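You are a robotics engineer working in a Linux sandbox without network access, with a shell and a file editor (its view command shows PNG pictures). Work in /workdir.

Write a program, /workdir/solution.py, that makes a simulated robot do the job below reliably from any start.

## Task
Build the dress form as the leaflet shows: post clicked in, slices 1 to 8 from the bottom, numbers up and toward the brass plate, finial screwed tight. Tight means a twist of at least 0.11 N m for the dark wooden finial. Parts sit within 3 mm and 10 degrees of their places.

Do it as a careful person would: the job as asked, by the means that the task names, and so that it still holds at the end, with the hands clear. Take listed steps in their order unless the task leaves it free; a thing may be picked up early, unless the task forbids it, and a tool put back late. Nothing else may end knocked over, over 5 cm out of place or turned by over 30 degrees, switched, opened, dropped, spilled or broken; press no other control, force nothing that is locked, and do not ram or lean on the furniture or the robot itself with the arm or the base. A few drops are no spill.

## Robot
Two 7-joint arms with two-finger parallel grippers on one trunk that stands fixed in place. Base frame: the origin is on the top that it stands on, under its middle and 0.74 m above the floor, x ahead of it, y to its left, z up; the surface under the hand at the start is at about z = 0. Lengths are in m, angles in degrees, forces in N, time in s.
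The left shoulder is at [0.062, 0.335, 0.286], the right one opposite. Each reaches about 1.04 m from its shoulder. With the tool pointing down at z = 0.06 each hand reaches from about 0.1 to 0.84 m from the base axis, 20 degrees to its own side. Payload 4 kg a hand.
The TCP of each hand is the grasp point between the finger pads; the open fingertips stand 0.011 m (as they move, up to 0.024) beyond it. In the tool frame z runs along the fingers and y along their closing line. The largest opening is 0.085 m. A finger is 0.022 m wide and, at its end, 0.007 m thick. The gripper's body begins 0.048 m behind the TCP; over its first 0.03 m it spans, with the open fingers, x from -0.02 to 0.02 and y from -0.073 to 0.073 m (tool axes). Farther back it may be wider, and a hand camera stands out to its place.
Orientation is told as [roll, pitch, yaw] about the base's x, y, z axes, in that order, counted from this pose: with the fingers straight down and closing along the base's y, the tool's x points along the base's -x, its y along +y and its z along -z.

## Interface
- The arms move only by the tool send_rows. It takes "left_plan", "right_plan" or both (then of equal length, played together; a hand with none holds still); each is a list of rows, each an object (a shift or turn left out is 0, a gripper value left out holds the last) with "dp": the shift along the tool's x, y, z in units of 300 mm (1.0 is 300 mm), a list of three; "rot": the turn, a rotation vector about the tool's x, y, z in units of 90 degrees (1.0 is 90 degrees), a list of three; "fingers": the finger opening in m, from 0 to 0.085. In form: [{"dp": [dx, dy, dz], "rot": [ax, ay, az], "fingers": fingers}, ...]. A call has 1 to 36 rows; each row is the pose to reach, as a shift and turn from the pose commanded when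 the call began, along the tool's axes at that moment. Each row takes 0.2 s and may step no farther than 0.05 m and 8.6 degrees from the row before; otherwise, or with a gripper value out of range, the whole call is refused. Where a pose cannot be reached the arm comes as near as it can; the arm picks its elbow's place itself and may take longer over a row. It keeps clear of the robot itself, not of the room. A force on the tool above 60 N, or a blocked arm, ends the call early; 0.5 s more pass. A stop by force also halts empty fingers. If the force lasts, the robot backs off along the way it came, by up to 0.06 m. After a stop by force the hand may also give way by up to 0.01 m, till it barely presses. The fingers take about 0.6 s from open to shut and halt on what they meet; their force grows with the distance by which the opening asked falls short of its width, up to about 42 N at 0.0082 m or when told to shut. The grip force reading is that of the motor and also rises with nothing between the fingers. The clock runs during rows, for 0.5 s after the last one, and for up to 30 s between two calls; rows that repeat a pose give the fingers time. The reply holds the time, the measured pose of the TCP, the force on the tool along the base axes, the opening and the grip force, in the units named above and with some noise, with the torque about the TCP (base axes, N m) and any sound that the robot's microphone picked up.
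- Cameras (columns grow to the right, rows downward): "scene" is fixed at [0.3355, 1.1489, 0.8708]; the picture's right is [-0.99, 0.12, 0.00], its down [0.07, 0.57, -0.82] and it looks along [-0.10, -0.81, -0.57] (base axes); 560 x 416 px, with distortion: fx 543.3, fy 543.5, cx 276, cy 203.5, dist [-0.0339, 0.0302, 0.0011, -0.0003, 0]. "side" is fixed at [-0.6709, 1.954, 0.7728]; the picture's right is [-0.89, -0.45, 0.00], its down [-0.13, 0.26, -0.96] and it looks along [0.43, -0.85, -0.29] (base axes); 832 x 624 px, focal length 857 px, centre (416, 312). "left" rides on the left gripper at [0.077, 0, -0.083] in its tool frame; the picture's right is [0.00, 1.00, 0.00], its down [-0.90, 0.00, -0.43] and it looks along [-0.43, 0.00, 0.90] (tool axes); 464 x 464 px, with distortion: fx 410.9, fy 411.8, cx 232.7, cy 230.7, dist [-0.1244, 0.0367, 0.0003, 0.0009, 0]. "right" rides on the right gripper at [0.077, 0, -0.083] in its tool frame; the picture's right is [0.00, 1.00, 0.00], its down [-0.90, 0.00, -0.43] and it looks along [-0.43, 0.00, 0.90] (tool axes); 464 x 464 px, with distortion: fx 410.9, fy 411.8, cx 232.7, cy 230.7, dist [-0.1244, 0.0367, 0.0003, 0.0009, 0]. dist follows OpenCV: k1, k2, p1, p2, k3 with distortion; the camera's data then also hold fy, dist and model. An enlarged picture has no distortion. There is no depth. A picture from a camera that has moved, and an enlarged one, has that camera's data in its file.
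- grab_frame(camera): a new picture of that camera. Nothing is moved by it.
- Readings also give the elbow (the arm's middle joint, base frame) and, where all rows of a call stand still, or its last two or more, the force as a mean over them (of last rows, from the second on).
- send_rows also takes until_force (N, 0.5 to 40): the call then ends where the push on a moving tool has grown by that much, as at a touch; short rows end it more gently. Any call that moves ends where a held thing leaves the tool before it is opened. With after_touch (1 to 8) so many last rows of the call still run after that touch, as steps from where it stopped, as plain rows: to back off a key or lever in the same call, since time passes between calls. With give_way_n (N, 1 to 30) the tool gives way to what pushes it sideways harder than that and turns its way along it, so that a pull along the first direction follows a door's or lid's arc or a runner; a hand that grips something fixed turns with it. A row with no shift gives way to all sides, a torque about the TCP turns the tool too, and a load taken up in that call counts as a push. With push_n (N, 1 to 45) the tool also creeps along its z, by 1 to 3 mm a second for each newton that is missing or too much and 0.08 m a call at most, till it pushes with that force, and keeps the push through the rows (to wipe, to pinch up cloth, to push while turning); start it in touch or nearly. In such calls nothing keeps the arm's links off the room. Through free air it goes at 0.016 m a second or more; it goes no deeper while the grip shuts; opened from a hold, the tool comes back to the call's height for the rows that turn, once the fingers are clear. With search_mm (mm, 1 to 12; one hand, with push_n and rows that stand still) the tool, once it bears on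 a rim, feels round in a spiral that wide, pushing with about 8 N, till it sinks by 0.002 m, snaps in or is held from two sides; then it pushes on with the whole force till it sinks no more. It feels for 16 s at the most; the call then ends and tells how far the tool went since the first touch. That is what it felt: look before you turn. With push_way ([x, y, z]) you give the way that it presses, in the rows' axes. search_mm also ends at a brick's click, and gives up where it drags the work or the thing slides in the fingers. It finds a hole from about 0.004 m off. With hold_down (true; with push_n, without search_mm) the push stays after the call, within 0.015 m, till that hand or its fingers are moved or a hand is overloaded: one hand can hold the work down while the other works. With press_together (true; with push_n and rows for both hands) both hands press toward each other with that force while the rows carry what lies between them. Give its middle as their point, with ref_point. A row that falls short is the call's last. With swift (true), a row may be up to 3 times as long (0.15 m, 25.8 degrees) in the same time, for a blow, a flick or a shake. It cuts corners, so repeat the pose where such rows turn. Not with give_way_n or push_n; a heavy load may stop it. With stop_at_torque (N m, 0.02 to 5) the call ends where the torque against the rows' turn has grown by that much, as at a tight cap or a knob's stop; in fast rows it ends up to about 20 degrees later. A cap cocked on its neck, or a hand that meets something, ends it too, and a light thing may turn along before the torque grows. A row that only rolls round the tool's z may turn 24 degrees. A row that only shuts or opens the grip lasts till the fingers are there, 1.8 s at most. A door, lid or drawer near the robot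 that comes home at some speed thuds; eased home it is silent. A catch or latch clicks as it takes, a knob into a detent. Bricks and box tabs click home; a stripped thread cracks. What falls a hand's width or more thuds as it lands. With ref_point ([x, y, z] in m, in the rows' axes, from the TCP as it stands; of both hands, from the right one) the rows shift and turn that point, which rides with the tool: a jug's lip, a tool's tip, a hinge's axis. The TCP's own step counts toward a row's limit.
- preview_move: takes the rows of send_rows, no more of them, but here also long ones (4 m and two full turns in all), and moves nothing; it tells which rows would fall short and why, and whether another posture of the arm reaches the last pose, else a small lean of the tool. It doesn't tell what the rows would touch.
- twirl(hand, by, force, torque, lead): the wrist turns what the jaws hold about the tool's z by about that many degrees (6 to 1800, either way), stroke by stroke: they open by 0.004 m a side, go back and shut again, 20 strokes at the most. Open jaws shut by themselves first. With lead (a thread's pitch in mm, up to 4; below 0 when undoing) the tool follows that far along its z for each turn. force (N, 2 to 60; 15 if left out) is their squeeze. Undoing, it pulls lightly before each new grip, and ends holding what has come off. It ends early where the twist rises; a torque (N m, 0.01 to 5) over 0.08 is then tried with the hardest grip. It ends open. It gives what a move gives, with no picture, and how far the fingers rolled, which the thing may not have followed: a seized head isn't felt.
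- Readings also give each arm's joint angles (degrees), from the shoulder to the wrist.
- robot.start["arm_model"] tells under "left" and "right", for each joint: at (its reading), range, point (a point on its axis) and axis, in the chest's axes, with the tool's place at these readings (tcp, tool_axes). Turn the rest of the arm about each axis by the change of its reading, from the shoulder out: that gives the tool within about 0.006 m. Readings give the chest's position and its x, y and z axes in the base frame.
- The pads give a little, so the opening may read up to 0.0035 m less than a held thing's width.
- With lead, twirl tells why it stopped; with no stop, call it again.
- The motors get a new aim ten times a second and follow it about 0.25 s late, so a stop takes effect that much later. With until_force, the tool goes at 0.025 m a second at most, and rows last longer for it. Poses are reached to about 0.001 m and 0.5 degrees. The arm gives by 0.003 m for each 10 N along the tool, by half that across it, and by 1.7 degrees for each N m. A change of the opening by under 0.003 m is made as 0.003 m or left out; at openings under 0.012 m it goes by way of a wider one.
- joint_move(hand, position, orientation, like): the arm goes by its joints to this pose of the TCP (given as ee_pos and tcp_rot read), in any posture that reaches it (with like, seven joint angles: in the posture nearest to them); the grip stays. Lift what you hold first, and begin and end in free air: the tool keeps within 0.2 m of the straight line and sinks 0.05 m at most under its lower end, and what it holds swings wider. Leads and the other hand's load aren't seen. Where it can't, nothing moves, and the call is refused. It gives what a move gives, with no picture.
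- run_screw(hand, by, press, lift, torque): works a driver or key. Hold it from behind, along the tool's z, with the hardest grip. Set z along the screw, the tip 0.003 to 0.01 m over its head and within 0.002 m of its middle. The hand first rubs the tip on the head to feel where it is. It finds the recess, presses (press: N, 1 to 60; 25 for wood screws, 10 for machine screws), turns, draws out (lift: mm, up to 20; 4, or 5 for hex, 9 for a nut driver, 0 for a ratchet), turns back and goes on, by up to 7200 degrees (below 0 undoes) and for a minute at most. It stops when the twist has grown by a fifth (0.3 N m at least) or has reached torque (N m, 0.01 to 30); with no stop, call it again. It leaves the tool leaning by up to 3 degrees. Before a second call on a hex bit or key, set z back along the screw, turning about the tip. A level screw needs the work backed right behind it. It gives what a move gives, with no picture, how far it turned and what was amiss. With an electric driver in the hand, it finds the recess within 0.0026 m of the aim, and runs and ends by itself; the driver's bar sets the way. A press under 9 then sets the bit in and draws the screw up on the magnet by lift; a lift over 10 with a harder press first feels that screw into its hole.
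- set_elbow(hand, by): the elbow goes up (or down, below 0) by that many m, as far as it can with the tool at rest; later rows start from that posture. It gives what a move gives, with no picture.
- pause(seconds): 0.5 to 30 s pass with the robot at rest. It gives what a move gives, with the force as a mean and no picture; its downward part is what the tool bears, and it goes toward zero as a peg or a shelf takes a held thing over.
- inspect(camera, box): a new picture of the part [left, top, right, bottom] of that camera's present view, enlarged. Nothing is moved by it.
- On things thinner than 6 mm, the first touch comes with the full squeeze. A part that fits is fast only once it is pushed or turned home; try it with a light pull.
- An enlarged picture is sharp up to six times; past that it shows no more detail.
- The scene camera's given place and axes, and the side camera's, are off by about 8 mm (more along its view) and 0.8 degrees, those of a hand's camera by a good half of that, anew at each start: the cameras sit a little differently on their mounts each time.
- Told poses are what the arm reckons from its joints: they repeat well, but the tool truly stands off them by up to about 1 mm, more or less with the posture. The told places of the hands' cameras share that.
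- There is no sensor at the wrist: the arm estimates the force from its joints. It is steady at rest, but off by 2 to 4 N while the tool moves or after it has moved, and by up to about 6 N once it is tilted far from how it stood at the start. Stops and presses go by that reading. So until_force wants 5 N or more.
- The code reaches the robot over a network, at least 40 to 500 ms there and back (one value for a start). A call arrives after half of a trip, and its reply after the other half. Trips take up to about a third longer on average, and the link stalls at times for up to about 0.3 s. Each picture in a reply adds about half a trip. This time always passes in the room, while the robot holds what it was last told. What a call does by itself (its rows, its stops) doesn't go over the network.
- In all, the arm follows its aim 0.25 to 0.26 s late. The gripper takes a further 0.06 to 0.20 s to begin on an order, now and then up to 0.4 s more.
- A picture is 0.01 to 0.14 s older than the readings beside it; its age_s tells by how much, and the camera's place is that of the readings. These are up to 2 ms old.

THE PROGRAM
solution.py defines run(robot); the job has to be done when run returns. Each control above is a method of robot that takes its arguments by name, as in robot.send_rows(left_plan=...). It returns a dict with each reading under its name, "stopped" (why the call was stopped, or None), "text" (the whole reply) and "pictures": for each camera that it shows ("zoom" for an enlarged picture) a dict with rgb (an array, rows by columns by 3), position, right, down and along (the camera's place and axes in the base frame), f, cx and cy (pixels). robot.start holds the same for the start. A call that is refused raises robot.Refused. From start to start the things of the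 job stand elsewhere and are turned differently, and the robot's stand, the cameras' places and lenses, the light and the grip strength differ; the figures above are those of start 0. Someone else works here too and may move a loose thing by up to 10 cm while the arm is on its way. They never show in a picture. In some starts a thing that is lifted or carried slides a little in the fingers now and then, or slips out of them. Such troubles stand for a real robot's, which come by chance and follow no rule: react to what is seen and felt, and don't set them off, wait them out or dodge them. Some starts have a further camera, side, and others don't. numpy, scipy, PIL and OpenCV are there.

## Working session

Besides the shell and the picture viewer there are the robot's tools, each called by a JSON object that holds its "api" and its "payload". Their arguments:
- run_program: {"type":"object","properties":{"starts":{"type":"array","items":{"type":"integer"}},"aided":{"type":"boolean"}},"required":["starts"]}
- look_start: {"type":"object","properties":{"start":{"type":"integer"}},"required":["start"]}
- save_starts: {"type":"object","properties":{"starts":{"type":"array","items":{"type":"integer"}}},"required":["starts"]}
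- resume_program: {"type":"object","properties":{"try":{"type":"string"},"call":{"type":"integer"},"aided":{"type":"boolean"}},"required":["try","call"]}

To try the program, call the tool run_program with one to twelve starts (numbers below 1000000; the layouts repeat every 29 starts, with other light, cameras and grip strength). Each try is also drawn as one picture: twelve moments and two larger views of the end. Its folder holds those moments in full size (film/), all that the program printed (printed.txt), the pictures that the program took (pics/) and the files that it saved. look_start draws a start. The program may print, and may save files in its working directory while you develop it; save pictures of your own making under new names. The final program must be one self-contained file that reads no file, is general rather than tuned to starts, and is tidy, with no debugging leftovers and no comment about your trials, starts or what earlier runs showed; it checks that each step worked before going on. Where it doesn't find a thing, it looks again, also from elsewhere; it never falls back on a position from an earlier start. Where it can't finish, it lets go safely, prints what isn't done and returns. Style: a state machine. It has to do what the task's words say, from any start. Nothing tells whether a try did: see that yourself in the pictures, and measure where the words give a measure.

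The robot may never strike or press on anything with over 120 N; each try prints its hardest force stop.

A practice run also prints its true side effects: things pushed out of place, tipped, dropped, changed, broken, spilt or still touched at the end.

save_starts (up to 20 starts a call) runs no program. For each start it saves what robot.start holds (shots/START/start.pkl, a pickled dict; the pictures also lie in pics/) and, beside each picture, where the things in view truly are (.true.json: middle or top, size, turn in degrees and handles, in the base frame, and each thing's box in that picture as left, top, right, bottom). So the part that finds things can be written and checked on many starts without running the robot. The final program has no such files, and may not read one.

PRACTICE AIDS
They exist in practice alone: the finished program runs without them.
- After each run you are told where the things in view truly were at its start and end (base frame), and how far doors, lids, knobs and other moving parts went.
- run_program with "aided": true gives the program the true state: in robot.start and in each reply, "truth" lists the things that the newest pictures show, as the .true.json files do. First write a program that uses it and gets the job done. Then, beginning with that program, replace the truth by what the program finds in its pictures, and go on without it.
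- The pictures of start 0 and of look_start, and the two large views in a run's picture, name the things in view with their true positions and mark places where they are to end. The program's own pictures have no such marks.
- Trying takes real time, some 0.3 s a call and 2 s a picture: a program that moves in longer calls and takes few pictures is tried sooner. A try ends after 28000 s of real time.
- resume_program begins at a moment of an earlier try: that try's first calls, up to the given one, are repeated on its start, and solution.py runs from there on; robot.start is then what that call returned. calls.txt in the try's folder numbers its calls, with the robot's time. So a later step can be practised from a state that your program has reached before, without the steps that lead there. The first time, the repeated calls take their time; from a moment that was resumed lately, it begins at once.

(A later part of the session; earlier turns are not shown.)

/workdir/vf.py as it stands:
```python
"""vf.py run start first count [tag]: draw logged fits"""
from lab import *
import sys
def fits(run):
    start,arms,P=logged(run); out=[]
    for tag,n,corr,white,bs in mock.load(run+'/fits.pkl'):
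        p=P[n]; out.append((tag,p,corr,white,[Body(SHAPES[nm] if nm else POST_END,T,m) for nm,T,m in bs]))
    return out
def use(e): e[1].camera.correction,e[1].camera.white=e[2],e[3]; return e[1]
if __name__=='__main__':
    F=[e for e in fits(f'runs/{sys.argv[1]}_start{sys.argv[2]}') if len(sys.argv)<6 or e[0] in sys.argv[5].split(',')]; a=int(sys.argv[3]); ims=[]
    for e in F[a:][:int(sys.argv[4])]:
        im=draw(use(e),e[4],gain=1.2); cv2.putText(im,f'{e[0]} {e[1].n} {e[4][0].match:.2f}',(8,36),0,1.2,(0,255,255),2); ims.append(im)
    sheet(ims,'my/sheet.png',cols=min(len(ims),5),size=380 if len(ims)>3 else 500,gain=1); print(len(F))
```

```bash
cd /workdir && cat src/j_planning.py src/b_kinematics.py
```

```text
# --------------------------------------------------------------------------------------------------------------
# Planning: how to take a part, and where to bring it
# --------------------------------------------------------------------------------------------------------------

PAD_WIDTH, PAD_LENGTH, PAD_THICKNESS = 0.022, 0.0375, 0.0075
TIP_ROOM = 1.5 * MM
HOVER, RELEASE = 0.07, 0.009
OVER_TIP = 0.02
GOOD_ENOUGH, DETOUR = 200, 120

# The stretches of each part's axis (mm) that the pads may bear on, each with what it costs to choose it.
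HOLDS = {name: [(0, SHAPES[name].height / MM, 0)] for name in SEATS}
HOLDS.update(post=[(62, 78, 0), (87, 103, 5), (112, 128, 25), (137, 153, 60)], sleeve=[(8, 28, 0)], finial=[(16.4, 28.4, 0)])


@dataclass(eq=False)
class Grasp:
    """A tool pose on a part: where the part lies, and in the part's own frame."""
    tool: np.ndarray
    on_part: np.ndarray
    width: float
    opening: float
    cost: float


@dataclass
class Plan:
    """One carry of a part, to its seat or to a rest on the table from which it can be taken better."""
    arm: Arm
    grasp: Grasp
    rest: np.ndarray | None
    cost: float


def about_middle(shape, axes):
    return pose(axes, shape.middle - axes @ shape.middle)


def handy_pose(name, body):
    """The pose to plan with: a round part has its y level, and a lying post is rolled as the jaws will roll it."""
    frame, level = body.pose.copy(), axes_along(body.pose[:3, 2], Z)
    if name in ROUND:
        frame[:3, :3] = level
    elif name == 'post' and body.tilt > 45:
        frame[:3, :3] = level @ turn(Z, 90 * round(heading(level.T @ frame[:3, 0]) / 90))
    return frame


def upward(tools):
    """The way up that lies in the plane of the pads."""
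    closing = tools[..., :3, 1]
    return unit(Z - closing * closing[..., 2:])


def backed(tools, distance):
    """The tool poses that far back on the way in, which comes half from above and half along the fingers."""
    moved = tools.copy()
    moved[..., :3, 3] += distance * unit(upward(tools) - tools[..., :3, 2])
    return moved


def withdrawn(tools):
    return tools @ pose(place=(0, 0, -HOVER))


def pad_cover(tools, line, tip):
    """How much of the line of points the pads cover, for each tool pose."""
    local = np.einsum('nji,nkj->nki', tools[:, :3, :3], line - tools[:, None, :3, 3])
    inside = np.minimum(PAD_WIDTH / 2 - np.abs(local[..., 0]), PAD_LENGTH / 2 - np.abs(local[..., 2] - tip + PAD_LENGTH / 2))
    return np.clip(0.4 + inside / (6 * MM), 0, 1).mean(axis=1)


def seat_poses(name, seat):
    """All poses in which the part sits rightly on its seat."""
    yaws = np.arange(0, 360, 20) if name in ROUND else (0, 180) if name == 'post' else (0,)
    flips = (0, 180) if name in REVERSIBLE else (0,)
    return np.array([seat @ about_middle(SHAPES[name], turn(Z, yaw) @ turn(Y, flip)) for yaw in yaws for flip in flips])


def suits_seat(name, on_part):
    """The camera has to see the post's tenon, the finial's stem, and down on the disc."""
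    lean = np.degrees(np.arctan2(on_part[2, 0], -on_part[2, 2]))
    low, high = {'finial': (-52, 8), 'post': (-53, -20), 'disc': (-12, 48)}.get(name, (-52, 72))
    return low < lean < high or (name in REVERSIBLE and low < (lean % 360) - 180 < high)


def rest_tilts(name):
    """The tilts at which a part may be put down, the most useful first; a slanting slice settles flat."""
    if name.startswith('slice'):
        return (0,), (40, -40, 60, -60), (180,)
    return ((93, -93),) if name == 'post' else ((0, 180) if name in REVERSIBLE else (0,), (92, -92))


def lookout(name, seated, on_part, top):
    """The tool pose, over the form and turned as for the seat, from which the camera sees past the part to the top."""
    tool = seated @ on_part
    tool = shifted(tool, (top[2] + OVER_TIP - apply(seated, SHAPES[name].rings)[..., 2].min()) * Z)
    if name == 'post':
        return shifted(tool, 0.015 * Z - 0.07 * unit(tool[:3, 2] * (1, 1, 0)) + 0.035 * tool[:3, 1])
    sights = apply(inverse(on_part), SHAPES[name].rings) - CAMERA_PLACE
    ray = tool[:3, :3] @ turn(Y, np.degrees(np.arctan2(sights[..., 0], sights[..., 2])).max() + 11) @ Z
    eye = apply(tool, CAMERA_PLACE)
    return shifted(tool, top - eye - ray * (eye[2] - top[2]) / max(-ray[2], 0.5)) if ray[2] < -0.5 else shifted(tool, 0.03 * Z)


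class Planner:
    def __init__(self, crew):
        self.crew, self.table = crew, crew.table
        self.tried = []

    def crowding(self, name, tools, opening, slack=0.0):
        """What each tool pose costs for coming close to things; it is infinite where the hand would touch."""
        if not len(tools):
            return np.zeros(0)
        balls = hand_balls(opening)
        balls[:, 3] += 0.5 * MM + 0.04 * (tip_reach(opening) - balls[:, 2])
        beside = ball_gaps(tools, balls, self.table.hindrances(name) + MAST)
        below = ball_gaps(tools, balls, self.table.supports())
        return np.where(np.minimum(beside, below) > -slack, 8000 * np.maximum(0.005 - beside, 0), np.inf)

    def bare_grasps(self, name, frame, stretch, azimuths):
        """Tool poses that bring the pads on a stretch of the part's axis and keep off the floor, their costs and width."""
        low, high, extra = stretch
        heights = np.linspace(low, high, 9) * MM
        block = min(SHAPES[name].blocks, key=lambda block: abs(block.frame[2, 3] - heights[4]) - block.half[2])
        width = 2 * block.half[0 if azimuths[0] == 90 else 1]
        line, tip = apply(frame, block.frame[:3, 3] * (1, 1, 0) + heights[:, None] * Z), tip_reach(width)
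        axes = (frame[:3, :3] @ hand_axes(np.array(azimuths)[:, None], np.arange(-180, 180, 5)[None])).reshape(-1, 3, 3)
        axes = axes[(axes[:, 2, 2] < -0.15) & (np.abs(axes[:, 2, 1]) < 0.5)]
        corners = np.array(list(itertools.product((-PAD_WIDTH / 2, PAD_WIDTH / 2), (-1, 1), [tip])))
        corners[:, 1] *= width / 2 + PAD_THICKNESS + 4 * MM
        tools = []
        for depth, spare in itertools.product((3, 8, 13), (0, 2, 5)):
            tool = np.tile(np.eye(4), (len(axes), 1, 1))
            tool[:, :3, :3], tool[:, :3, 3] = axes, line[4] - (tip - depth * MM) * axes[:, :, 2]
            ends = np.einsum('nij,kj->nki', axes, corners) + tool[:, None, :3, 3]
            lack = (self.table.floor(ends) + TIP_ROOM - ends[..., 2]).max(axis=1, initial=0) + spare * MM
            tool[:, :3, 3] += upward(tool) * (lack / upward(tool)[:, 2])[:, None]
            tools.append(tool)
        tools = np.concatenate(tools)
        cover = pad_cover(tools, line, tip)
        cost = extra + 120 * (1 - cover) + 60 * np.abs(tools[:, 2, 1]) + 15 * (1 + tools[:, 2, 2])
        return tools[cover > 0.35], cost[cover > 0.35], width

    def grasps(self, name, body):
        """The ways to take the part that keep clear of all else, the cheapest first."""
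        frame, found = handy_pose(name, body), []
        sides = [np.arange(0, 360, 20)] if name in ROUND else [(0, 180), (90, 270)] if name == 'post' else [(0, 180)]
        for stretch, azimuths in itertools.product(HOLDS[name], sides):
            tools, cost, width = self.bare_grasps(name, frame, stretch, azimuths)
            cost += self.crowding(name, tools, width)
            for spread, extra in ((0.016, 0), (0.008, 15)):
                opening, rating = max(width, 0.014) + spread, cost + extra
                for back in (0, 0.012, 0.03):
                    clear = np.flatnonzero(np.isfinite(rating))
                    way = backed(tools[clear], back)
                    rating[clear] += self.crowding(name, way, opening) / 2
                    rating[clear[ball_gaps(way, hand_balls(opening), Body(body.shape, frame).solids) < 2 * MM]] = np.inf
                for tool, price in zip(tools[np.isfinite(rating)], rating[np.isfinite(rating)]):
                    on_part = inverse(frame) @ tool
                    if name in ROUND:
                        on_part = pose(turn(Z, 90 - heading(on_part[:3, 1]))) @ on_part
                    price += 150 * sum(np.abs((tool - old) * (1, 1, 1, 10)).max() < 0.15 for part, old in self.tried if part == name)
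                    found.append(Grasp(tool, on_part, width, opening, price))
                cost = np.where(rating < cost + extra + 8, np.inf, cost)
        return sorted(found, key=lambda grasp: grasp.cost)

    def seat_path(self, name, seated, on_part):
        """Lookout, over the form, on the seat, and drawn back."""
        tool = seated @ on_part
        top = apply(self.table.foot.pose, (0, 0, SHAPES['foot'].height if name == 'post' else POST_TOP))
        return [lookout(name, seated, on_part, top), shifted(tool, (top[2] - SEATS[name]) * Z), tool, withdrawn(tool)]

    @staticmethod
    def rest_path(tool):
        return [shifted(tool, HOVER * Z), tool, backed(tool, HOVER)]

    def goal_costs(self, name, grasps, goals, slack=0.0):
        """What it costs the hand to bring the part to each goal pose with each grasp: [grasp, goal]."""
        costs = np.full((len(grasps), len(goals)), np.inf)
        for width in {grasp.width for grasp in grasps}:
            rows = [row for row, grasp in enumerate(grasps) if grasp.width == width]
            tools = (goals @ np.array([grasps[row].on_part for row in rows])[:, None]).reshape(-1, 4, 4)
            cost = np.where(tools[:, 2, 2] < 0.1, 0.0, np.inf)
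            for opening in (width, width + RELEASE):
                cost[np.isfinite(cost)] += self.crowding(name, tools[np.isfinite(cost)], opening, slack) / 2
            costs[rows] = cost.reshape(len(rows), -1)
        return costs

    def posture_costs(self, arm, name, paths):
        solids = self.table.solids(name) + self.crew.other(arm).parked_solids
        return arm.rate_postures(np.array(paths), solids)[0].min(axis=1) if paths else np.zeros(0)

    def carries(self, name, grasps, goals, goal_path, most):
        """The plans that take the part to one of the goals, the cheapest first; only the most likely are tried."""
        alike = {}
        for grasp in grasps:
            alike.setdefault((grasp.width, *np.round(grasp.on_part[:3].ravel(), 3) + 0.0), grasp)
        costs = dict(zip(alike, self.goal_costs(name, list(alike.values()), goals)))
        rated = [(grasp, (grasp.width, *np.round(grasp.on_part[:3].ravel(), 3) + 0.0)) for grasp in grasps]
        chosen = {}
        for grasp, key in sorted(rated, key=lambda entry: entry[0].cost + costs[entry[1]].min()):
            if np.isfinite(costs[key].min()):
                chosen.setdefault(tuple(np.round(np.append(grasp.tool[:3, :3], 5 * grasp.tool[:3, 3]), 1) + 0.0), (grasp, key))
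        chosen, plans = list(chosen.values())[:400], []
        for arm in self.crew.arms:
            picks = self.posture_costs(arm, name, [[backed(g.tool, HOVER), g.tool] for g, _ in chosen])
            order = np.argsort(picks + [grasp.cost + costs[key].min() for grasp, key in chosen])
            known = {}
            for pick, (grasp, key) in ((picks[index], chosen[index]) for index in order if np.isfinite(picks[index])):
                usable = np.flatnonzero(np.isfinite(costs[key]))
                if key not in known and sum(map(len, known.values())) < most:
                    known[key] = self.posture_costs(arm, name, [goal_path(name, goals[i], grasp.on_part) for i in usable])
                plans += [Plan(arm, grasp, goals[i], grasp.cost + pick + costs[key][i] + place)
                          for i, place in zip(usable, known.get(key, [])) if np.isfinite(place)]
        return sorted(plans, key=lambda plan: plan.cost)

    def plan(self, name, body, rests=2):
        """The next carry of a part on its way to its seat, with so many rests between at the most; or None."""
        grasps = self.grasps(name, body)
        final = [grasp for grasp in grasps if suits_seat(name, grasp.on_part)]
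        direct = self.carries(name, final, seat_poses(name, self.table.seat(name)), self.seat_path, 150)
        options = [Plan(plan.arm, plan.grasp, None, plan.cost) for plan in direct[:1]]
        if rests and not (options and options[0].cost < GOOD_ENOUGH):
            for further, tilts in enumerate(rest_tilts(name)):
                options += self.by_way_of_rest(name, grasps, tilts, min(further, rests - 1))
                if options:
                    break
        return min(options, key=lambda plan: plan.cost, default=None)

    def by_way_of_rest(self, name, grasps, tilts, rests):
        shape = SHAPES[name]
        rolls = (0, 90) if name == 'post' else (0,)
        goals = [resting(shape, turn(Z, yaw) @ turn(Y, tilt) @ turn(Z, roll), spot, spot[2]).pose
                 for spot in self.table.free_spots(name, 4) for yaw in range(0, 360, 30) for tilt in tilts for roll in rolls]
        goals = [goal for goal in goals if distances(apply(goal, shape.points[::9]), self.table.hindrances(name)).min() > 0.01]
        if not goals:
            return []
        options, tried = [], []
        plans = self.carries(name, grasps[:900], np.array(goals), lambda _, rest, on_part: self.rest_path(rest @ on_part), 500)
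        for plan in plans:
            body = self.table.settled(name, Body(shape, plan.rest))
            look = np.append(body.middle, body.pose[:3, 2] if name in ROUND else body.pose[:3, :3])
            if len(options) < 3 and len(tried) < 10 and all(np.abs(look - old).max() > 0.1 for old in tried):
                tried.append(look)
                onward = self.plan(name, body, rests)
                options += [Plan(plan.arm, plan.grasp, plan.rest, plan.cost + onward.cost / 2 + DETOUR)] if onward else []
        return options

# --------------------------------------------------------------------------------------------------------------
# The robot's shape and kinematics
# --------------------------------------------------------------------------------------------------------------

WIDEST = 0.085
CAMERA_PLACE = np.array([0.077, 0.0, -0.083])
CAMERA_LEAN = 25.6
MAST = [rod((0.05, 0, 0), (-0.11, 0, 0.85), 0.03), Solid(pose(place=(0.04, 0, 0.03)), (0.09, 0.06, 0.045))]
SWIVELS = np.arange(-80.0, 81.0, 16.0)
JOINT_MARGIN = 7.0
LINK_MARGIN = 0.015


def tip_reach(opening):
    """How far the fingertips stand beyond the TCP."""
    return 0.024 - 0.057 + np.sqrt(0.057 ** 2 - (0.005 + 0.369 * opening) ** 2)


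def hand_balls(opening):
    """Balls (x, y, z, radius; tool frame) that fill the gripper, its cameras and the wrist."""
    tip, half = tip_reach(opening), opening / 2
    crank = np.radians(39 - 46 * opening / WIDEST)
    outer_link = np.linspace((half + 0.024, tip - 0.052), (0.0306 + 0.03 * np.cos(crank), 0.0317 * np.sin(crank) - 0.0835), 4)
    inner_link = np.linspace((half + 0.009, tip - 0.046), (0.0132, -0.0775), 4)[:3]
    quarter = [(0.0102, half + y, tip - 0.0008, 0.0008) for y in (0.0008, 0.0067)]
    quarter += [(x, half + 0.0038, tip - back, 0.0038) for x in (0.0025, 0.0075) for back in (0.0038, 0.010)]
    quarter += [(0.005, half + 0.007, tip - back, 0.007) for back in (0.016, 0.027, 0.038)]
    quarter += [(0.006, y, z, 0.009) for y, z in outer_link] + [(0.012, y, z, 0.009) for y, z in inner_link]
    side = quarter + [(-x, y, z, radius) for x, y, z, radius in quarter]
    side += [(0, 0.036, -0.083, 0.019), (0, 0.018, -0.072, 0.021), (0.060, 0.029, -0.157, 0.023),
             (-0.045, 0.008, -0.095, 0.011), (-0.045, 0.008, -0.114, 0.011),
             (0.088, 0.006, -0.095, 0.010), (0.091, 0.006, -0.108, 0.010)]
    middle = [(0, 0, -0.066, 0.019), (0, 0, -0.095, 0.024), (0.076, 0, -0.103, 0.015), (0.060, 0, -0.157, 0.023)]
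    middle += [(x, 0, -0.053, 0.005) for x in (-0.014, 0.014)] + [(x, 0, -0.102, 0.017) for x in (0.033, 0.056)]
    middle += [(0, 0, z, 0.040) for z in (-0.135, -0.165, -0.195, -0.225)]
    return np.array(side + [(x, -y, z, radius) for x, y, z, radius in side] + middle)


def ball_gaps(frames, balls, solids):
    """The least gap between the solids and the balls, for each of the frames that carry the balls."""
    centres = np.einsum('nij,kj->nki', frames[:, :3, :3], balls[:, :3]) + frames[:, None, :3, 3]
    return (distances(centres, solids) - balls[:, 3]).min(axis=1)


def euler_zyz(axes, flip):
    first = np.arctan2(flip * axes[..., 1, 2], flip * axes[..., 0, 2])
    second = flip * np.arccos(np.clip(axes[..., 2, 2], -1, 1))
    third = np.arctan2(flip * axes[..., 2, 1], -flip * axes[..., 2, 0])
    return np.degrees(np.stack([first, second, third], axis=-1))


class Kinematics:
    """Forward and inverse kinematics of one arm, for whole arrays of postures at once."""

    def __init__(self, model, chest):
        self.limits = np.array(model['range'], float)
        self.axes = unit(np.array(model['axis']) @ chest[:3, :3].T)
        self.points = apply(chest, model['point'])
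        self.tool = chest @ pose(np.array(model['tool_axes']).T, model['tcp'])
        tool, points, axes = self.forward(-np.array(model['at'])[None])
        self.tool, self.points, self.axes = tool[0], points[0], axes[0]
        self.signs = np.sign([axis[1 if i % 2 else 2] for i, axis in enumerate(self.axes)])
        self.shoulder = np.append(self.points[0, :2], self.points[1, 2])
        self.upper, self.fore = self.points[3, 2] - self.points[1, 2], self.points[5, 2] - self.points[3, 2]
        self.hand = self.tool[2, 3] - self.points[5, 2]
        self.column = rod(self.shoulder * (1, 1, 0), self.shoulder + 0.04 * Z, 0.05)

    def forward(self, joints):
        """Tool poses, and the points and axes of the joints."""
        axes, place = np.tile(np.eye(3), (len(joints), 1, 1)), np.zeros((len(joints), 3))
        joint_points, joint_axes = [], []
        for axis, point, angle in zip(self.axes, self.points, joints.T):
            joint_points.append(axes @ point + place)
            joint_axes.append(axes @ axis)
            axes = axes @ turn(axis, angle)
            place = joint_points[-1] - axes @ point
        tool = np.tile(np.eye(4), (len(joints), 1, 1))
        tool[:, :3, :3], tool[:, :3, 3] = axes @ self.tool[:3, :3], axes @ self.tool[:3, 3] + place
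        return tool, np.stack(joint_points, axis=1), np.stack(joint_axes, axis=1)

    def postures(self, frames):
        """Joint angles [frame, way, joint] for each way to hold elbow, shoulder and wrist; NaN where there are none."""
        ways = np.array(list(itertools.product(SWIVELS, (1, -1), (1, -1))))
        goals = np.repeat(frames, len(ways), axis=0)
        swivel, shoulder_flip, wrist_flip = np.tile(ways, (len(frames), 1)).T
        wrist = goals[:, :3, 3] - self.hand * goals[:, :3, 2]
        for _ in range(3):
            joints = self._solve(wrist, goals[:, :3, :3], np.radians(swivel), shoulder_flip, wrist_flip)
            miss = goals[:, :3, 3] - self.forward(joints)[0][:, :3, 3]
            wrist = wrist + miss
        joints[(np.linalg.norm(miss, axis=1) > 0.006) | (self.slack(joints) < JOINT_MARGIN)] = np.nan
        return joints.reshape(len(frames), len(ways), 7)

    def _solve(self, wrist, tool_axes, swivel, shoulder_flip, wrist_flip):
        line = unit(wrist - self.shoulder)
        span = np.clip(np.linalg.norm(wrist - self.shoulder, axis=1), 0.15, self.upper + self.fore - 0.004)[:, None]
        sideways = unit(np.cross(Z, line))
        outward = np.cos(swivel)[:, None] * np.cross(line, sideways) + np.sin(swivel)[:, None] * sideways
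        along = (span ** 2 + self.upper ** 2 - self.fore ** 2) / (2 * span)
        elbow = along * line + np.sqrt(self.upper ** 2 - along ** 2) * outward
        upper, fore = unit(elbow), unit(span * line - elbow)
        hinge = self.signs[3] * unit(np.cross(upper, fore))
        bend = self.signs[3] * np.degrees(np.arccos(np.clip((upper * fore).sum(axis=1), -1, 1)))
        upper_axes = np.stack([np.cross(hinge, upper), hinge, upper], axis=2)
        wrist_axes = (upper_axes @ turn(Y, bend)).transpose(0, 2, 1) @ tool_axes @ self.tool[:3, :3].T
        return self.signs * np.column_stack([euler_zyz(upper_axes, shoulder_flip), bend,
                                             euler_zyz(wrist_axes, wrist_flip)])

    def slack(self, joints):
        return np.minimum(joints - self.limits[:, 0], self.limits[:, 1] - joints).min(axis=-1)

    def gaps(self, joints, solids):
        """Tool poses, and the least gap between the arm's links and the solids or the robot itself."""
        tool, points, _ = self.forward(joints)
        shoulder, elbow, wrist = points[:, 1, None], points[:, 3, None], points[:, 5, None]
        share = np.linspace(0, 1, 8)[:, None]
        upper, fore = shoulder + share[3:] * (elbow - shoulder), elbow + share * (wrist - elbow)
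        hand = wrist + share * (tool[:, None, :3, 3] - wrist)
        links = distances(np.concatenate([upper, fore, hand[:, :3]], axis=1), solids + MAST) - 0.052
        column = distances(np.concatenate([fore[:, 5:], hand], axis=1), [self.column]) - 0.06
        folded = np.linalg.norm(upper[:, :, None] - hand[:, None, 2:], axis=3) - 0.12
        return tool, np.minimum.reduce([links.min(axis=1), column.min(axis=1), folded.min(axis=(1, 2))])

    def solids(self, joints):
        """The arm as an obstacle for the other one."""
        tool, points, _ = (value[0] for value in self.forward(joints[None]))
        shoulder, elbow, wrist = points[1], points[3], points[5]
        hand = Solid(tool @ pose(place=(0.022, 0, -0.078)), (0.082, 0.076, 0.102), 0.04)
        return [self.column, hand] + [rod(a - 0.04 * unit(b - a), b + 0.04 * unit(b - a), 0.055) for a, b in
                                      ((shoulder, elbow), (elbow, wrist), (wrist, apply(tool, (0, 0, -0.18))))]
```

```bash
cd /workdir && ls runs | tail -12; cat sm.py lg.sh vg.py; python3 sm.py 017
```

```text
013_start19
013_start9
014_start19
014_start9
015_start19
016_start19
017_start116
017_start121
017_start127
017_start133
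017_start142
017_start144
"""sm.py run: one line of events per start"""
import sys,glob,re,os
for d in sorted(glob.glob(f'/workdir/runs/{sys.argv[1]}_start*'),key=os.path.getmtime):
    L=open(d+'/log.txt').read().split('\n'); st=int(d.split('start')[1]); out=[]; part=''
    def nums(l): return [float(x) for x in re.findall(r'-?\d+\.\d*(?:e-?\d+)?|-?\d+',l)]
    for l in L:
        if l.startswith('STATE'): call=l.split()[-1]
        if l.startswith('PLAN'):
            m=re.match(r'PLAN (\w+)( \d)? (\w)\w+ lean (\S+) cost (\d+) rest (\S)',l); part=m[1][:2] if not m[2] else 's'+m[2][1]
            if m[6]!='N' or int(m[5])>150: out.append(f"{part}:{m[3]}{m[4]}/{m[5]}{'R' if m[6]!='N' else ''}")
        elif l.startswith('TROUBLE'): out.append(f'!{call} '+l[8:60]+';')
        elif l.startswith(('blocked','jammed')): out.append(part+':'+l[:5])
        elif l.startswith('snap'): out.append('snap'+l.split()[2])
        elif 'REFUSED' in l: out.append('ref')
        elif l.startswith('in hand'):
            v=nums(l[7:])
            if v[0]<.55 or max(map(abs,v[1:4]))>3.5 or max(map(abs,v[4:]))>5: out.append(f'{part}:hand{v[0]}{[round(x) for x in v[1:]]}'.replace(' ',''))
        elif l.startswith('top'):
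            v=nums(l[3:])
            if v[0]<.55 or max(map(abs,v[1:4]))>2.8: out.append(f'{part}:top{v[0]}{[round(x) for x in v[1:]]}'.replace(' ',''))
        elif l.startswith('SEATED'):
            v=nums(l[l.index(' 0.'):])
            if v[0]<.55 or max(map(abs,v[1:4]))>2.8: out.append(f'{part}:seat{v[0]}{[round(x) for x in v[1:]]}'.replace(' ',''))
        elif ' twirl ' in l: out.append('tw'+re.search(r'rolled: (\d+)',l)[1]+('*' if 'stopped' in l else ''))
        else:
            m=re.search(r'heard: (\w+)',l)
            if m and m[1]!='snap': out.append(f'{part}:<{m[1]}>')
            m=re.search(r"stopped[^:]*: ([^;']{0,45})",l)
            if m and 'as much as' not in l: out.append(f'{part}:<{m[1]}>')
    print(f'{st}(L{st%29})',' '.join(out)[:900],'|',open(d+'/printed.txt').read().strip().split('\n')[-1][:40])
#!/bin/bash
# lg.sh run start [from-pattern] [lines]
f=$(ls -d /workdir/runs/$1_start$2)/log.txt
sed -n "/${3:-PLAN}/,\$p" $f | grep -v ' inspect ' | sed -E "s/ q \[[^]]*\]//; s/  +/ /g; s/'push_way': \[[^]]*\],?//; s/([0-9]\.[0-9]{4})[0-9]+/\1/g" | head -${4:-60} | cut -c1-${5:-330}
"""vg.py run:start:tag:name:k ... : draw the k-th logged fit with this tag of that part"""
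from vf import *
import functools
@functools.lru_cache(None)
def F(run,st): return fits(f'runs/{run}_start{st}')
def pick(spec):
    run,st,tag,name,k=spec.split(':'); name={'s%d'%i:'slice %d'%i for i in range(1,9)}.get(name,name)
    L=F(run,st); out=[]; cur=None
    for e in L:
        nm=next((n for n,s in SHAPES.items() if s is e[4][0].shape),'post')
        if e[0]=='look': cur=nm
        if e[0]==tag and (cur if tag=='top' else nm)==name: out.append(e)
    return out[int(k)]
if __name__=='__main__':
    ims=[]
    for spec in sys.argv[1:]:
        e=pick(spec); im=draw(use(e),e[4],gain=1.2); cv2.putText(im,f'{spec[4:]} {e[4][0].match:.2f}',(8,36),0,1.1,(0,255,255),2); ims.append(im)
    sheet(ims,'my/sheet.png',cols=min(len(ims),4),size=400 if len(ims)>3 else 500,gain=1)
121(L5) po:l95/170R po:hand0.0[0,0,0,0,0,0] !78 post it is not seen in the fingers; po:hand0.0[0,0,0,0,0,0] po:l-95/172R po:hand0.02[-8,0,1,0,0,0] !93 post it is not seen in the fingers; po:hand0.01[-8,0,0,0,0,0] po:l-85/184R po:hand0.08[-4,0,-2,0,-1,0] !108 post it is not seen in the fingers; po:hand0.08[-4,0,-2,0,-1,0] po:l85/186R po:hand0.07[-4,0,1,0,1,0] !123 post it is not seen in the fingers; po:hand0.07[-4,0,1,0,0,0] po:l95/186R po:hand0.0[0,0,0,0,0,0] !138 post it is not seen in the fingers; po:hand0.0[0,0,0,0,0,0] po:l-95/186R po:hand0.0[0,0,0,0,0,0] !153 post it is not seen in the fingers; po:hand0.0[0,0,0,0,0,0] po:l-105/199R po:hand0.15[-5,0,-1,0,-1,0] !168 post it is not seen in the fingers; po:hand0.14[-5,0,-2,0,-2,0] po:l-85/210R po:<the held thing left the tool> !183 post it slipped out of the fingers; po:l105/189R po:hand0.01[8,0,2,0,0,0] !197 post it is not seen in the fingers; | Not done: post, sleeve, slice 1, slice 2
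142(L26) po:hand0.65[0,0,-5,0,0,0] snap32 s1:hand0.84[4,-1,-3,0,0,1] s1:hand0.79[1,1,-4,3,-2,2] s1:block s1:block s1:block s1:block !171 slice 2 the fingers did not get hold of it; s3:hand0.77[5,0,5,-1,-1,-1] s4:r-35/172 s4:top0.71[-3,-2,0] s6:top0.73[-3,-2,0] s7:hand0.82[2,-2,3,6,0,1] s8:hand0.82[0,0,6,0,-3,-3] di:hand0.89[1,0,1,-1,7,0] di:block fi:<the held thing left the tool> !412 finial the right arm was stopped on its way; !420 finial there is no way to take it; !426 finial there is no way to take it; !432 finial there is no way to take it; !438 finial there is no way to take it; !444 finial there is no way to take it; !450 finial there is no way to take it; !456 finial there is no way to take it; !462 finial there is no way to take it; | Not done: finial, tightening the finial
127(L11) po:block snap25 sl:top0.71[-3,1,0] s1:r-35/178R s1:hand0.81[5,-1,-4,-2,0,3] s1:block s1:jamme s1:jamme s1:jamme !173 slice 1 it does not go down the post; s1:l-15/180R s1:hand0.84[5,-1,-5,-1,0,6] s1:block s1:block ref s4:r-30/155 s7:jamme s7:hand0.91[0,0,0,0,-5,0] s7:seat0.76[-3,0,0,0,0,0] s8:jamme !417 neck it does not lie where it did; ne:top0.35[0,0,0] !437 neck the form is not seen where it stood; ne:top0.37[0,1,0] !457 neck the form is not seen where it stood; ne:top0.28[0,1,0] !477 neck the form is not seen where it stood; ne:top0.33[-2,1,0] !497 neck the form is not seen where it stood; ne:top0.3[-2,-1,0] !517 neck the form is not seen where it stood; ne:top0.34[0,-2,0] !537 neck the form is not seen where it stood; ne:top0.28[1,-1,0] !555 neck the form is not seen where it stood; ne:top0.25[1,0,0] !573 neck the form is not seen where it stood; | Not done: neck, disc, finial, tightening
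116(L0) po:hand0.66[4,0,-1,0,-1,0] snap25 sl:top0.75[3,-1,0] s1:block s1:block s3:r0/185R !180 slice 3 the fingers did not get hold of it; s3:l-40/171 fi:top0.39[-1,0,0] !383 finial the form is not seen where it stood; tw1000 tw600 tw300 tw70* tw1* | The dress form is built.
144(L28) po:l-95/208R po:hand0.46[1,0,-1,-1,0,0] snap32 s1:hand0.82[4,0,-4,1,0,2] s1:block s1:block s1:block s1:block s1:block s1:block s1:jamme !250 slice 3 the fingers did not get hold of it; s3:r0/151R s5:r-10/275R s7:hand0.88[2,-2,3,6,0,1] fi:block tw840 tw600 tw300 tw119* tw1* | The dress form is built.
133(L17) po:l-90/171R po:hand0.04[-8,0,-1,-1,0,0] !82 post it is not seen in the fingers; po:hand0.04[-9,0,1,1,0,0] po:l85/181R po:hand0.28[3,0,-2,-1,0,0] !99 post it is not seen in the fingers; po:hand0.29[3,0,-2,-1,0,0] po:l-85/192R po:hand0.54[0,1,1,0,0,0] po:hand0.54[1,-1,-2,-1,0,0] snap39 s1:block s1:block s1:block s1:block s1:block s1:block s3:r-25/186R s7:<the held thing left the tool> !366 slice 7 it slipped out of the fingers; s7:hand0.85[2,-1,3,6,0,1] s8:seat0.58[0,1,3,1,-1,0] ne:jamme ne:jamme ne:jamme !441 neck it does not go down the post; ne:hand0.79[0,0,-4,0,0,0] ne:jamme ne:jamme ne:jamme !480 neck it does not go down the post; di:block fi:l-55/338R fi:hand0.75[-1,0,4,0,0,0] tw940 tw600 tw300 tw37* tw2* | The dress form is built.
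```

```bash
cd /workdir && cat world.py; cat vf.py | head -60; nproc; free -g
```

```text
"""A drawn stand-in for the room: my own shapes, flat shading, crude grip and seat rules. For finding logic bugs."""
import mock, numpy as np, cv2, types, sys, runpy, os, time, traceback
def names(T):
    foot=[x for x in T if 'foot' in x['name']][0]; out={}
    for t in T:
        n=t['name']
        if 'slice' in n:
            key=(round(t['size'][0]*1000),round(t['size'][1]*1000))
            n=('slice 2' if t['centre'][1]>foot['centre'][1] else 'slice 1') if key==(90,58) else 'slice %d'%{(80,52):3,(66,46):4,(78,56):5,(82,56):6,(92,54):7,(92,44):8}[key]
        else:
            for w in ('foot','sleeve','neck disc','neck','metal post','finial board','post board','finial','leaflet'):
                if w in n: n={'neck disc':'disc','metal post':'post'}.get(w,w); break
        out[n]=t
    return out
COL={'foot':(22,22,24),'post':(95,95,98),'sleeve':(62,36,29),'finial':(62,36,29),'disc':(135,105,40),'pale':(150,112,72),'board':(58,92,72),'table':(150,148,145)}
class World(mock.Mock):
    def __init__(s,G,start,render=True):
        super().__init__(G,start); g=s.g=types.SimpleNamespace(**G); T=names(s.start['truth']); s.rng=np.random.default_rng(start); s.render=render
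        s.B={}; s.fixed=[]; s.held={h:None for h in s.K}; s.built=[]; s.worst={}; s.turns=0
        def box(frame,l,w,h): return g.Body(g.Shape([g.oval(0,0),g.oblong(0,l,w),g.oblong(h,l,w),g.oval(h,0)]),frame)
        bs=[T.get('finial board'),T.get('post board')]
        c=[None if b is None else np.array(b['centre']) for b in bs]
        if c[0] is None: c[0]=c[1]-(0,.45,0)
        if c[1] is None: c[1]=c[0]+(0,.45,0)
        s.boards=[box(g.pose(place=(*x[:2],0)),260,260,8) for x in c]
        s.holder=g.Body(g.SHAPES['holder'],g.pose(g.turn(g.Z,-90),(c[1][0]+.092,c[1][1]+.06,.008)))
        s.pegs=[g.Body(g.tube(9,5,0),g.pose(place=(c[0][0]+.09,c[0][1]+dy,.008))) for dy in (-.03,.09)]
        L=T.get('leaflet',{'yaw':-90,'centre':[c[0][0]+.265,c[0][1]+.225]}); s.leaf=g.pose(g.turn(g.Z,L['yaw']+90)@g.axes_along((-.863,0,.505),g.Z),(L['centre'][0]-.099,L['centre'][1],0))
        s.leafsolid=g.Solid(s.leaf@g.pose(place=(.15,0,-.1)),(.15,.21,.1))
        s.tex=cv2.resize(cv2.GaussianBlur((s.rng.random((42,30))>.6).astype('f4'),(0,0),.3),(600,840),interpolation=cv2.INTER_NEAREST)
        for n,t in T.items():
            if n in g.SHAPES and t['tilt']<=1: s.B[n]=g.resting(g.SHAPES[n],g.turn(g.Z,t['yaw']),np.array(t['centre']),t['foot_top_z'][0])
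        for n,t in T.items():
            if n in g.SHAPES and t['tilt']>1:
                sh=g.SHAPES[n]; opts=[]
                for k in (np.arange(0,360,90) if n=='post' else np.arange(0,360,15)):
                    A=g.turn(g.direction(t['yaw']+k),t['tilt'])@g.turn(g.Z,t['yaw'])
                    b=g.Body(sh,g.pose(A,np.array(t['centre'])-A@sh.middle))
                    d=g.distances(g.apply(b.pose,sh.points),[x for o in [*s.B.values(),*s.boards,s.holder] for x in o.solids]+[s.leafsolid])
                    opts.append((np.minimum(d,0).sum(),len(opts),b))
                s.B[n]=max(opts)[2]
        s.mount={h:g.inverse(s.T[h])@g.told_frame(s.start['pictures'][h]) for h in s.K}
        s.err={h:g.pose(g.from_rotation_vector(s.rng.normal(size=3)*.2),s.rng.normal(size=3)*.003) for h in s.K}
    def things(s): return [(b,'board') for b in s.boards]+[(b,'pale') for b in [s.holder,*s.pegs]]+[(b,n) for n,b in s.B.items()]
    def inspect(s,camera,box):
        g=s.g; told=s.T[camera]@s.mount[camera]; C=told@s.err[camera]; k=464/(box[2]-box[0])
        if k<1.01: f,cx,cy=381.3,233.3,230.7
        else:
            mid=(np.array(box[:2])+box[2:])/2-(232.7,230.7); f=400*k; cx,cy=231.5-mid/411*(1+.124*(mid@mid)/411**2)*f
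        data=dict(position=told[:3,3],right=told[:3,0],down=told[:3,1],along=told[:3,2],f=f,cx=cx,cy=cy,rgb=np.zeros((464,464,3),'u1'))
        s.t+=.3
        if s.render: data['rgb']=s.draw(C,f,cx,cy,camera)
        return {'pictures':{'zoom':data},'text':''}
    def draw(s,C,f,cx,cy,camera):
        g=s.g; N=464; u,v=np.meshgrid((np.arange(N)-cx)/f,(np.arange(N)-cy)/f); D=np.stack([u,v,np.ones_like(u)],2); W=D@C[:3,:3].T; eye=C[:3,3]
        depth=np.where(W[...,2]<-1e-3,eye[2]/np.maximum(-W[...,2],1e-3),9); img=np.zeros((N,N,3),'f4')+COL['table']
        iv=g.inverse(s.leaf); e=g.apply(iv,eye); w=W@iv[:3,:3].T; t=-e[2]/np.where(np.abs(w[...,2])<1e-6,1e-6,w[...,2]); p=e+w*t[...,None]
        m=(t>0)&(t<depth)&(p[...,0]>0)&(p[...,0]<.3)&(np.abs(p[...,1])<.21)
        img[m]=(165-130*s.tex[((p[m,1]+.21)*1999).astype(int),(p[m,0]*1999).astype(int)])[:,None]; depth[m]=t[m]
        light=g.unit(np.array([.3,.4,.85]))
        for b,n in s.things():
            rel=g.inverse(C)@b.pose; Q=g.apply(rel,b.shape.quads); Nn=b.shape.normals@rel[:3,:3].T; off=(Q[:,0]*Nn).sum(1)
            px=Q[...,:2]/np.maximum(Q[...,2:],.005)*f+(cx,cy); lo=np.clip(np.floor(px.min(1)),0,N).astype(int); hi=np.clip(np.ceil(px.max(1))+1,0,N).astype(int)
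            wn=b.shape.normals@b.pose[:3,:3].T; shade=.72+.3*(wn@light)
            inner=((b.shape.quads.mean(1)[:,:2]*b.shape.normals[:,:2]).sum(1)<-1e-4); shade[inner]*=.45
            for i in np.flatnonzero((off<-1e-9)&(hi>lo).all(1)&(Q[...,2].min(1)>.005)):
                (a,c),(a2,c2)=lo[i],hi[i]; mk=np.zeros((c2-c,a2-a),'u1'); cv2.fillConvexPoly(mk,np.int32(np.round((px[i]-lo[i])*16)),1,shift=4)
                d=D[c:c2,a:a2]; z=np.clip(off[i]/np.minimum(d@Nn[i],-1e-6),Q[i,:,2].min(),Q[i,:,2].max()); m=(mk>0)&(z<depth[c:c2,a:a2])
                col=np.array(COL.get(n,COL['pale']),'f4')*shade[i]
                if n=='foot' and abs(b.shape.quads[i,:,2].mean()-.01305)<2e-4: col=np.array(COL['disc'],'f4')
                depth[c:c2,a:a2][m]=z[m]; img[c:c2,a:a2][m]=col
                if n.startswith('slice') and b.shape.normals[i,2]>.99:
                    loc=g.apply(g.inverse(rel),d[m]*z[m][:,None])*1000; sz=.68 if n[-1]=='8' else 1
                    ix=np.floor(loc[:,0]/sz+4).astype(int); iy=np.floor((-loc[:,1]-6.1)/sz).astype(int); ok=(ix>=0)&(ix<8)&(iy>=0)&(iy<13)
                    ink=np.zeros(len(ix)); ink[ok]=g.DIGITS[int(n[-1])-1][iy[ok],ix[ok]]; img[c:c2,a:a2][m]=col*(1-.8*ink[:,None])
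        B=g.hand_balls(s.w[camera]); L=g.apply(g.inverse(C)@s.T[camera],B[:,:3])
        for p,r in zip(L,B[:,3]):
            if p[2]>2*r:
                mk=cv2.circle(np.zeros((N,N),'u1'),np.int32(p[:2]/p[2]*f+(cx,cy)),int(f*r/p[2]),1,-1); img[(mk>0)&(depth>p[2])]=28
        return np.clip(cv2.GaussianBlur(img,(0,0),.8)+s.rng.normal(size=img.shape)*1.5,0,255).astype('u1')
    def support(s,n):
        """How far the held part may still sink."""
        g=s.g; b=s.B[n]; foot=s.B['foot'].pose
        if b.tilt<6 and np.linalg.norm((b.pose-foot)[:2,3])<.012:
            on=np.linalg.norm((b.pose-foot)[:2,3])<.002
            if n=='post': return b.pose[2,3]-(.008 if on else .028)
            if not on and b.pose[2,3]>.244: return b.pose[2,3]-.247
            return b.pose[2,3]-(.243-.001*s.turns/360 if n=='finial' else g.SEATS[n])
        P=g.apply(b.pose,b.shape.points); return g.distances(P,[x for o in s.boards for x in o.solids]+[g.barrier((0,0,0),g.Z)]).min()
    def fingers(s,h,w):
        g=s.g
        if s.held[h]:
            n,_,hw=s.held[h]
            if w<=hw: return
            s.held[h]=None; b=s.B[n]; foot=s.B['foot'].pose
            if b.tilt<6 and np.linalg.norm((b.pose-foot)[:2,3])<.003:
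                yaw=g.heading((g.inverse(foot)@b.pose)[:3,0]); z=b.pose[2,3]-s.support(n)
                b.pose=foot@g.pose(g.turn(g.Z,yaw if n in g.ROUND else 180*round(yaw/180)),(0,0,z))
                if n not in s.built: s.built.append(n)
                if n.startswith('slice') and abs(yaw)>5: print('   WRONG YAW',n,yaw)
            else:
                A=b.pose[:3,:3]
                if min(b.tilt,180-b.tilt)<(25 if n!='post' else 0): A=g.axes_along(g.Z*np.sign(A[2,2]),A[:,0])
                b.pose=g.pose(A,b.middle-A@b.shape.middle); b.pose[2,3]-=s.support(n)
        elif w<s.w[h]:
            for n,b in s.B.items():
                P=g.apply(g.inverse(s.T[h])@b.pose,g.surface(b.shape) if hasattr(g,'surface') else b.shape.points); P=P[(np.abs(P[:,0])<.011)&(np.abs(P[:,2]-.004)<.019)&(np.abs(P[:,1])<s.w[h]/2+.001)]
                if len(P) and np.ptp(P[:,1])>w:
                    b.pose=g.shifted(b.pose,-s.T[h][:3,1]*(P[:,1].max()+P[:,1].min())/2); s.w[h]=np.ptp(P[:,1]); s.held[h]=(n,g.inverse(s.T[h])@b.pose,s.w[h]); return
        s.w[h]=w
    def moved(s,h):
        g=s.g; n=None
        if s.held[h]: n=s.held[h][0]; s.B[n].pose=s.T[h]@s.held[h][1]
        B=g.hand_balls(s.w[h]); P=g.apply(s.T[h],B[:,:3])
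        for b,m in s.things():
            if m!=n and np.linalg.norm(b.middle-s.T[h][:3,3])<.4:
                gap=(g.distances(P,b.solids)-B[:,3]).min()
                if gap<-.0015 and gap<s.worst.get(m,(0,))[0]: s.worst[m]=(round(gap,4),round(s.t))
    def reply(s,text='',stopped=None):
        r=super().reply(text); r['stopped']=stopped
        for h in s.K: r[h+'_grasp_force']=30 if s.held[h] else 0
        return r
    def joint_move(s,hand,**k):
        super().joint_move(hand,**k); s.moved(hand); return s.reply()
    def send_rows(s,left_plan=None,right_plan=None,until_force=None,push_n=None,**k):
        g=s.g; h='left' if left_plan else 'right'; T0=s.T[h]; s.t+=.5
        for row in left_plan or right_plan:
            T=T0@g.pose(g.from_rotation_vector(np.array(row.get('rot',[0,0,0]))*90),np.array(row.get('dp',[0,0,0]))*0.3)
            if push_n: T=g.shifted(T,(0,0,-.03))
            stop=None
            if s.held[h] and T[2,3]<s.T[h][2,3]-1e-4:
                room=s.support(s.held[h][0]); drop=s.T[h][2,3]-T[2,3]
                if drop>room and room>-.002: T=g.between(s.T[h],T,max(room,0)/drop); stop='touch'
            q,ok=s.ik(h,T,s.q[h]); s.t+=0.2
            if not ok: return s.reply('out of reach')
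            s.q[h]=q; s.T[h]=T; s.moved(h)
            if stop and (until_force or push_n): return s.reply('heard: snap' if push_n else '',None if push_n else stop)
            if 'fingers' in row: s.fingers(h,row['fingers'])
        return s.reply()
    def pause(s,seconds): s.t+=seconds; return s.reply()
    def twirl(s,hand,by,**k):
        s.turns=min(s.turns+by,2160); s.B['finial'].pose[2,3]=.243-s.turns/360000; s.held[hand]=None; s.w[hand]=.036
        if 'finial' not in s.built: s.built.append('finial')
        return s.reply('','the twist at the wrist rose' if s.turns>=2160 else None)
if __name__=='__main__':
    G=runpy.run_path('/workdir/solution.py'); os.makedirs(f'/tmp/w{sys.argv[1]}',exist_ok=True); os.chdir(f'/tmp/w{sys.argv[1]}')
    for st in sys.argv[1:]:
        m=World(G,int(st)); t0=time.time()
        def survey(crew,arm,point,az,m=m):
            t=crew.table; crew.look_from(arm,np.append(point[:2],0),.55)
            t.boards=[G['Solid'](b.pose,(.13,.13,.008)) for b in m.boards]; t.clutter=[x for p in m.pegs for x in p.solids]
            t.loose={n:G['Body'](b.shape,G['shifted'](b.pose,m.rng.normal(size=3)*(.001,.001,0))) for n,b in [*m.B.items(),('holder',m.holder)] if n!='foot' and n not in t.built}
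        if not os.environ.get('FULL'): G['Crew'].survey=survey
        try: G['run'](m)
        except Exception: print(''.join(traceback.format_exc().splitlines(True)[-7:]))
        print(st,'t',round(m.t),'cpu',round(time.time()-t0),'built',len(m.built),m.worst,flush=True)
"""vf.py run start first count [tag]: draw logged fits"""
from lab import *
import sys
def fits(run):
    start,arms,P=logged(run); out=[]
    for tag,n,corr,white,bs in mock.load(run+'/fits.pkl'):
        p=P[n]; out.append((tag,p,corr,white,[Body(SHAPES[nm] if nm else POST_END,T,m) for nm,T,m in bs]))
    return out
def use(e): e[1].camera.correction,e[1].camera.white=e[2],e[3]; return e[1]
if __name__=='__main__':
    F=[e for e in fits(f'runs/{sys.argv[1]}_start{sys.argv[2]}') if len(sys.argv)<6 or e[0] in sys.argv[5].split(',')]; a=int(sys.argv[3]); ims=[]
    for e in F[a:][:int(sys.argv[4])]:
        im=draw(use(e),e[4],gain=1.2); cv2.putText(im,f'{e[0]} {e[1].n} {e[4][0].match:.2f}',(8,36),0,1.2,(0,255,255),2); ims.append(im)
    sheet(ims,'my/sheet.png',cols=min(len(ims),5),size=380 if len(ims)>3 else 500,gain=1); print(len(F))
2
               total        used        free      shared  buff/cache   available
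Mem:               3           0           3           0           0           3
Swap:              0           0           0
```

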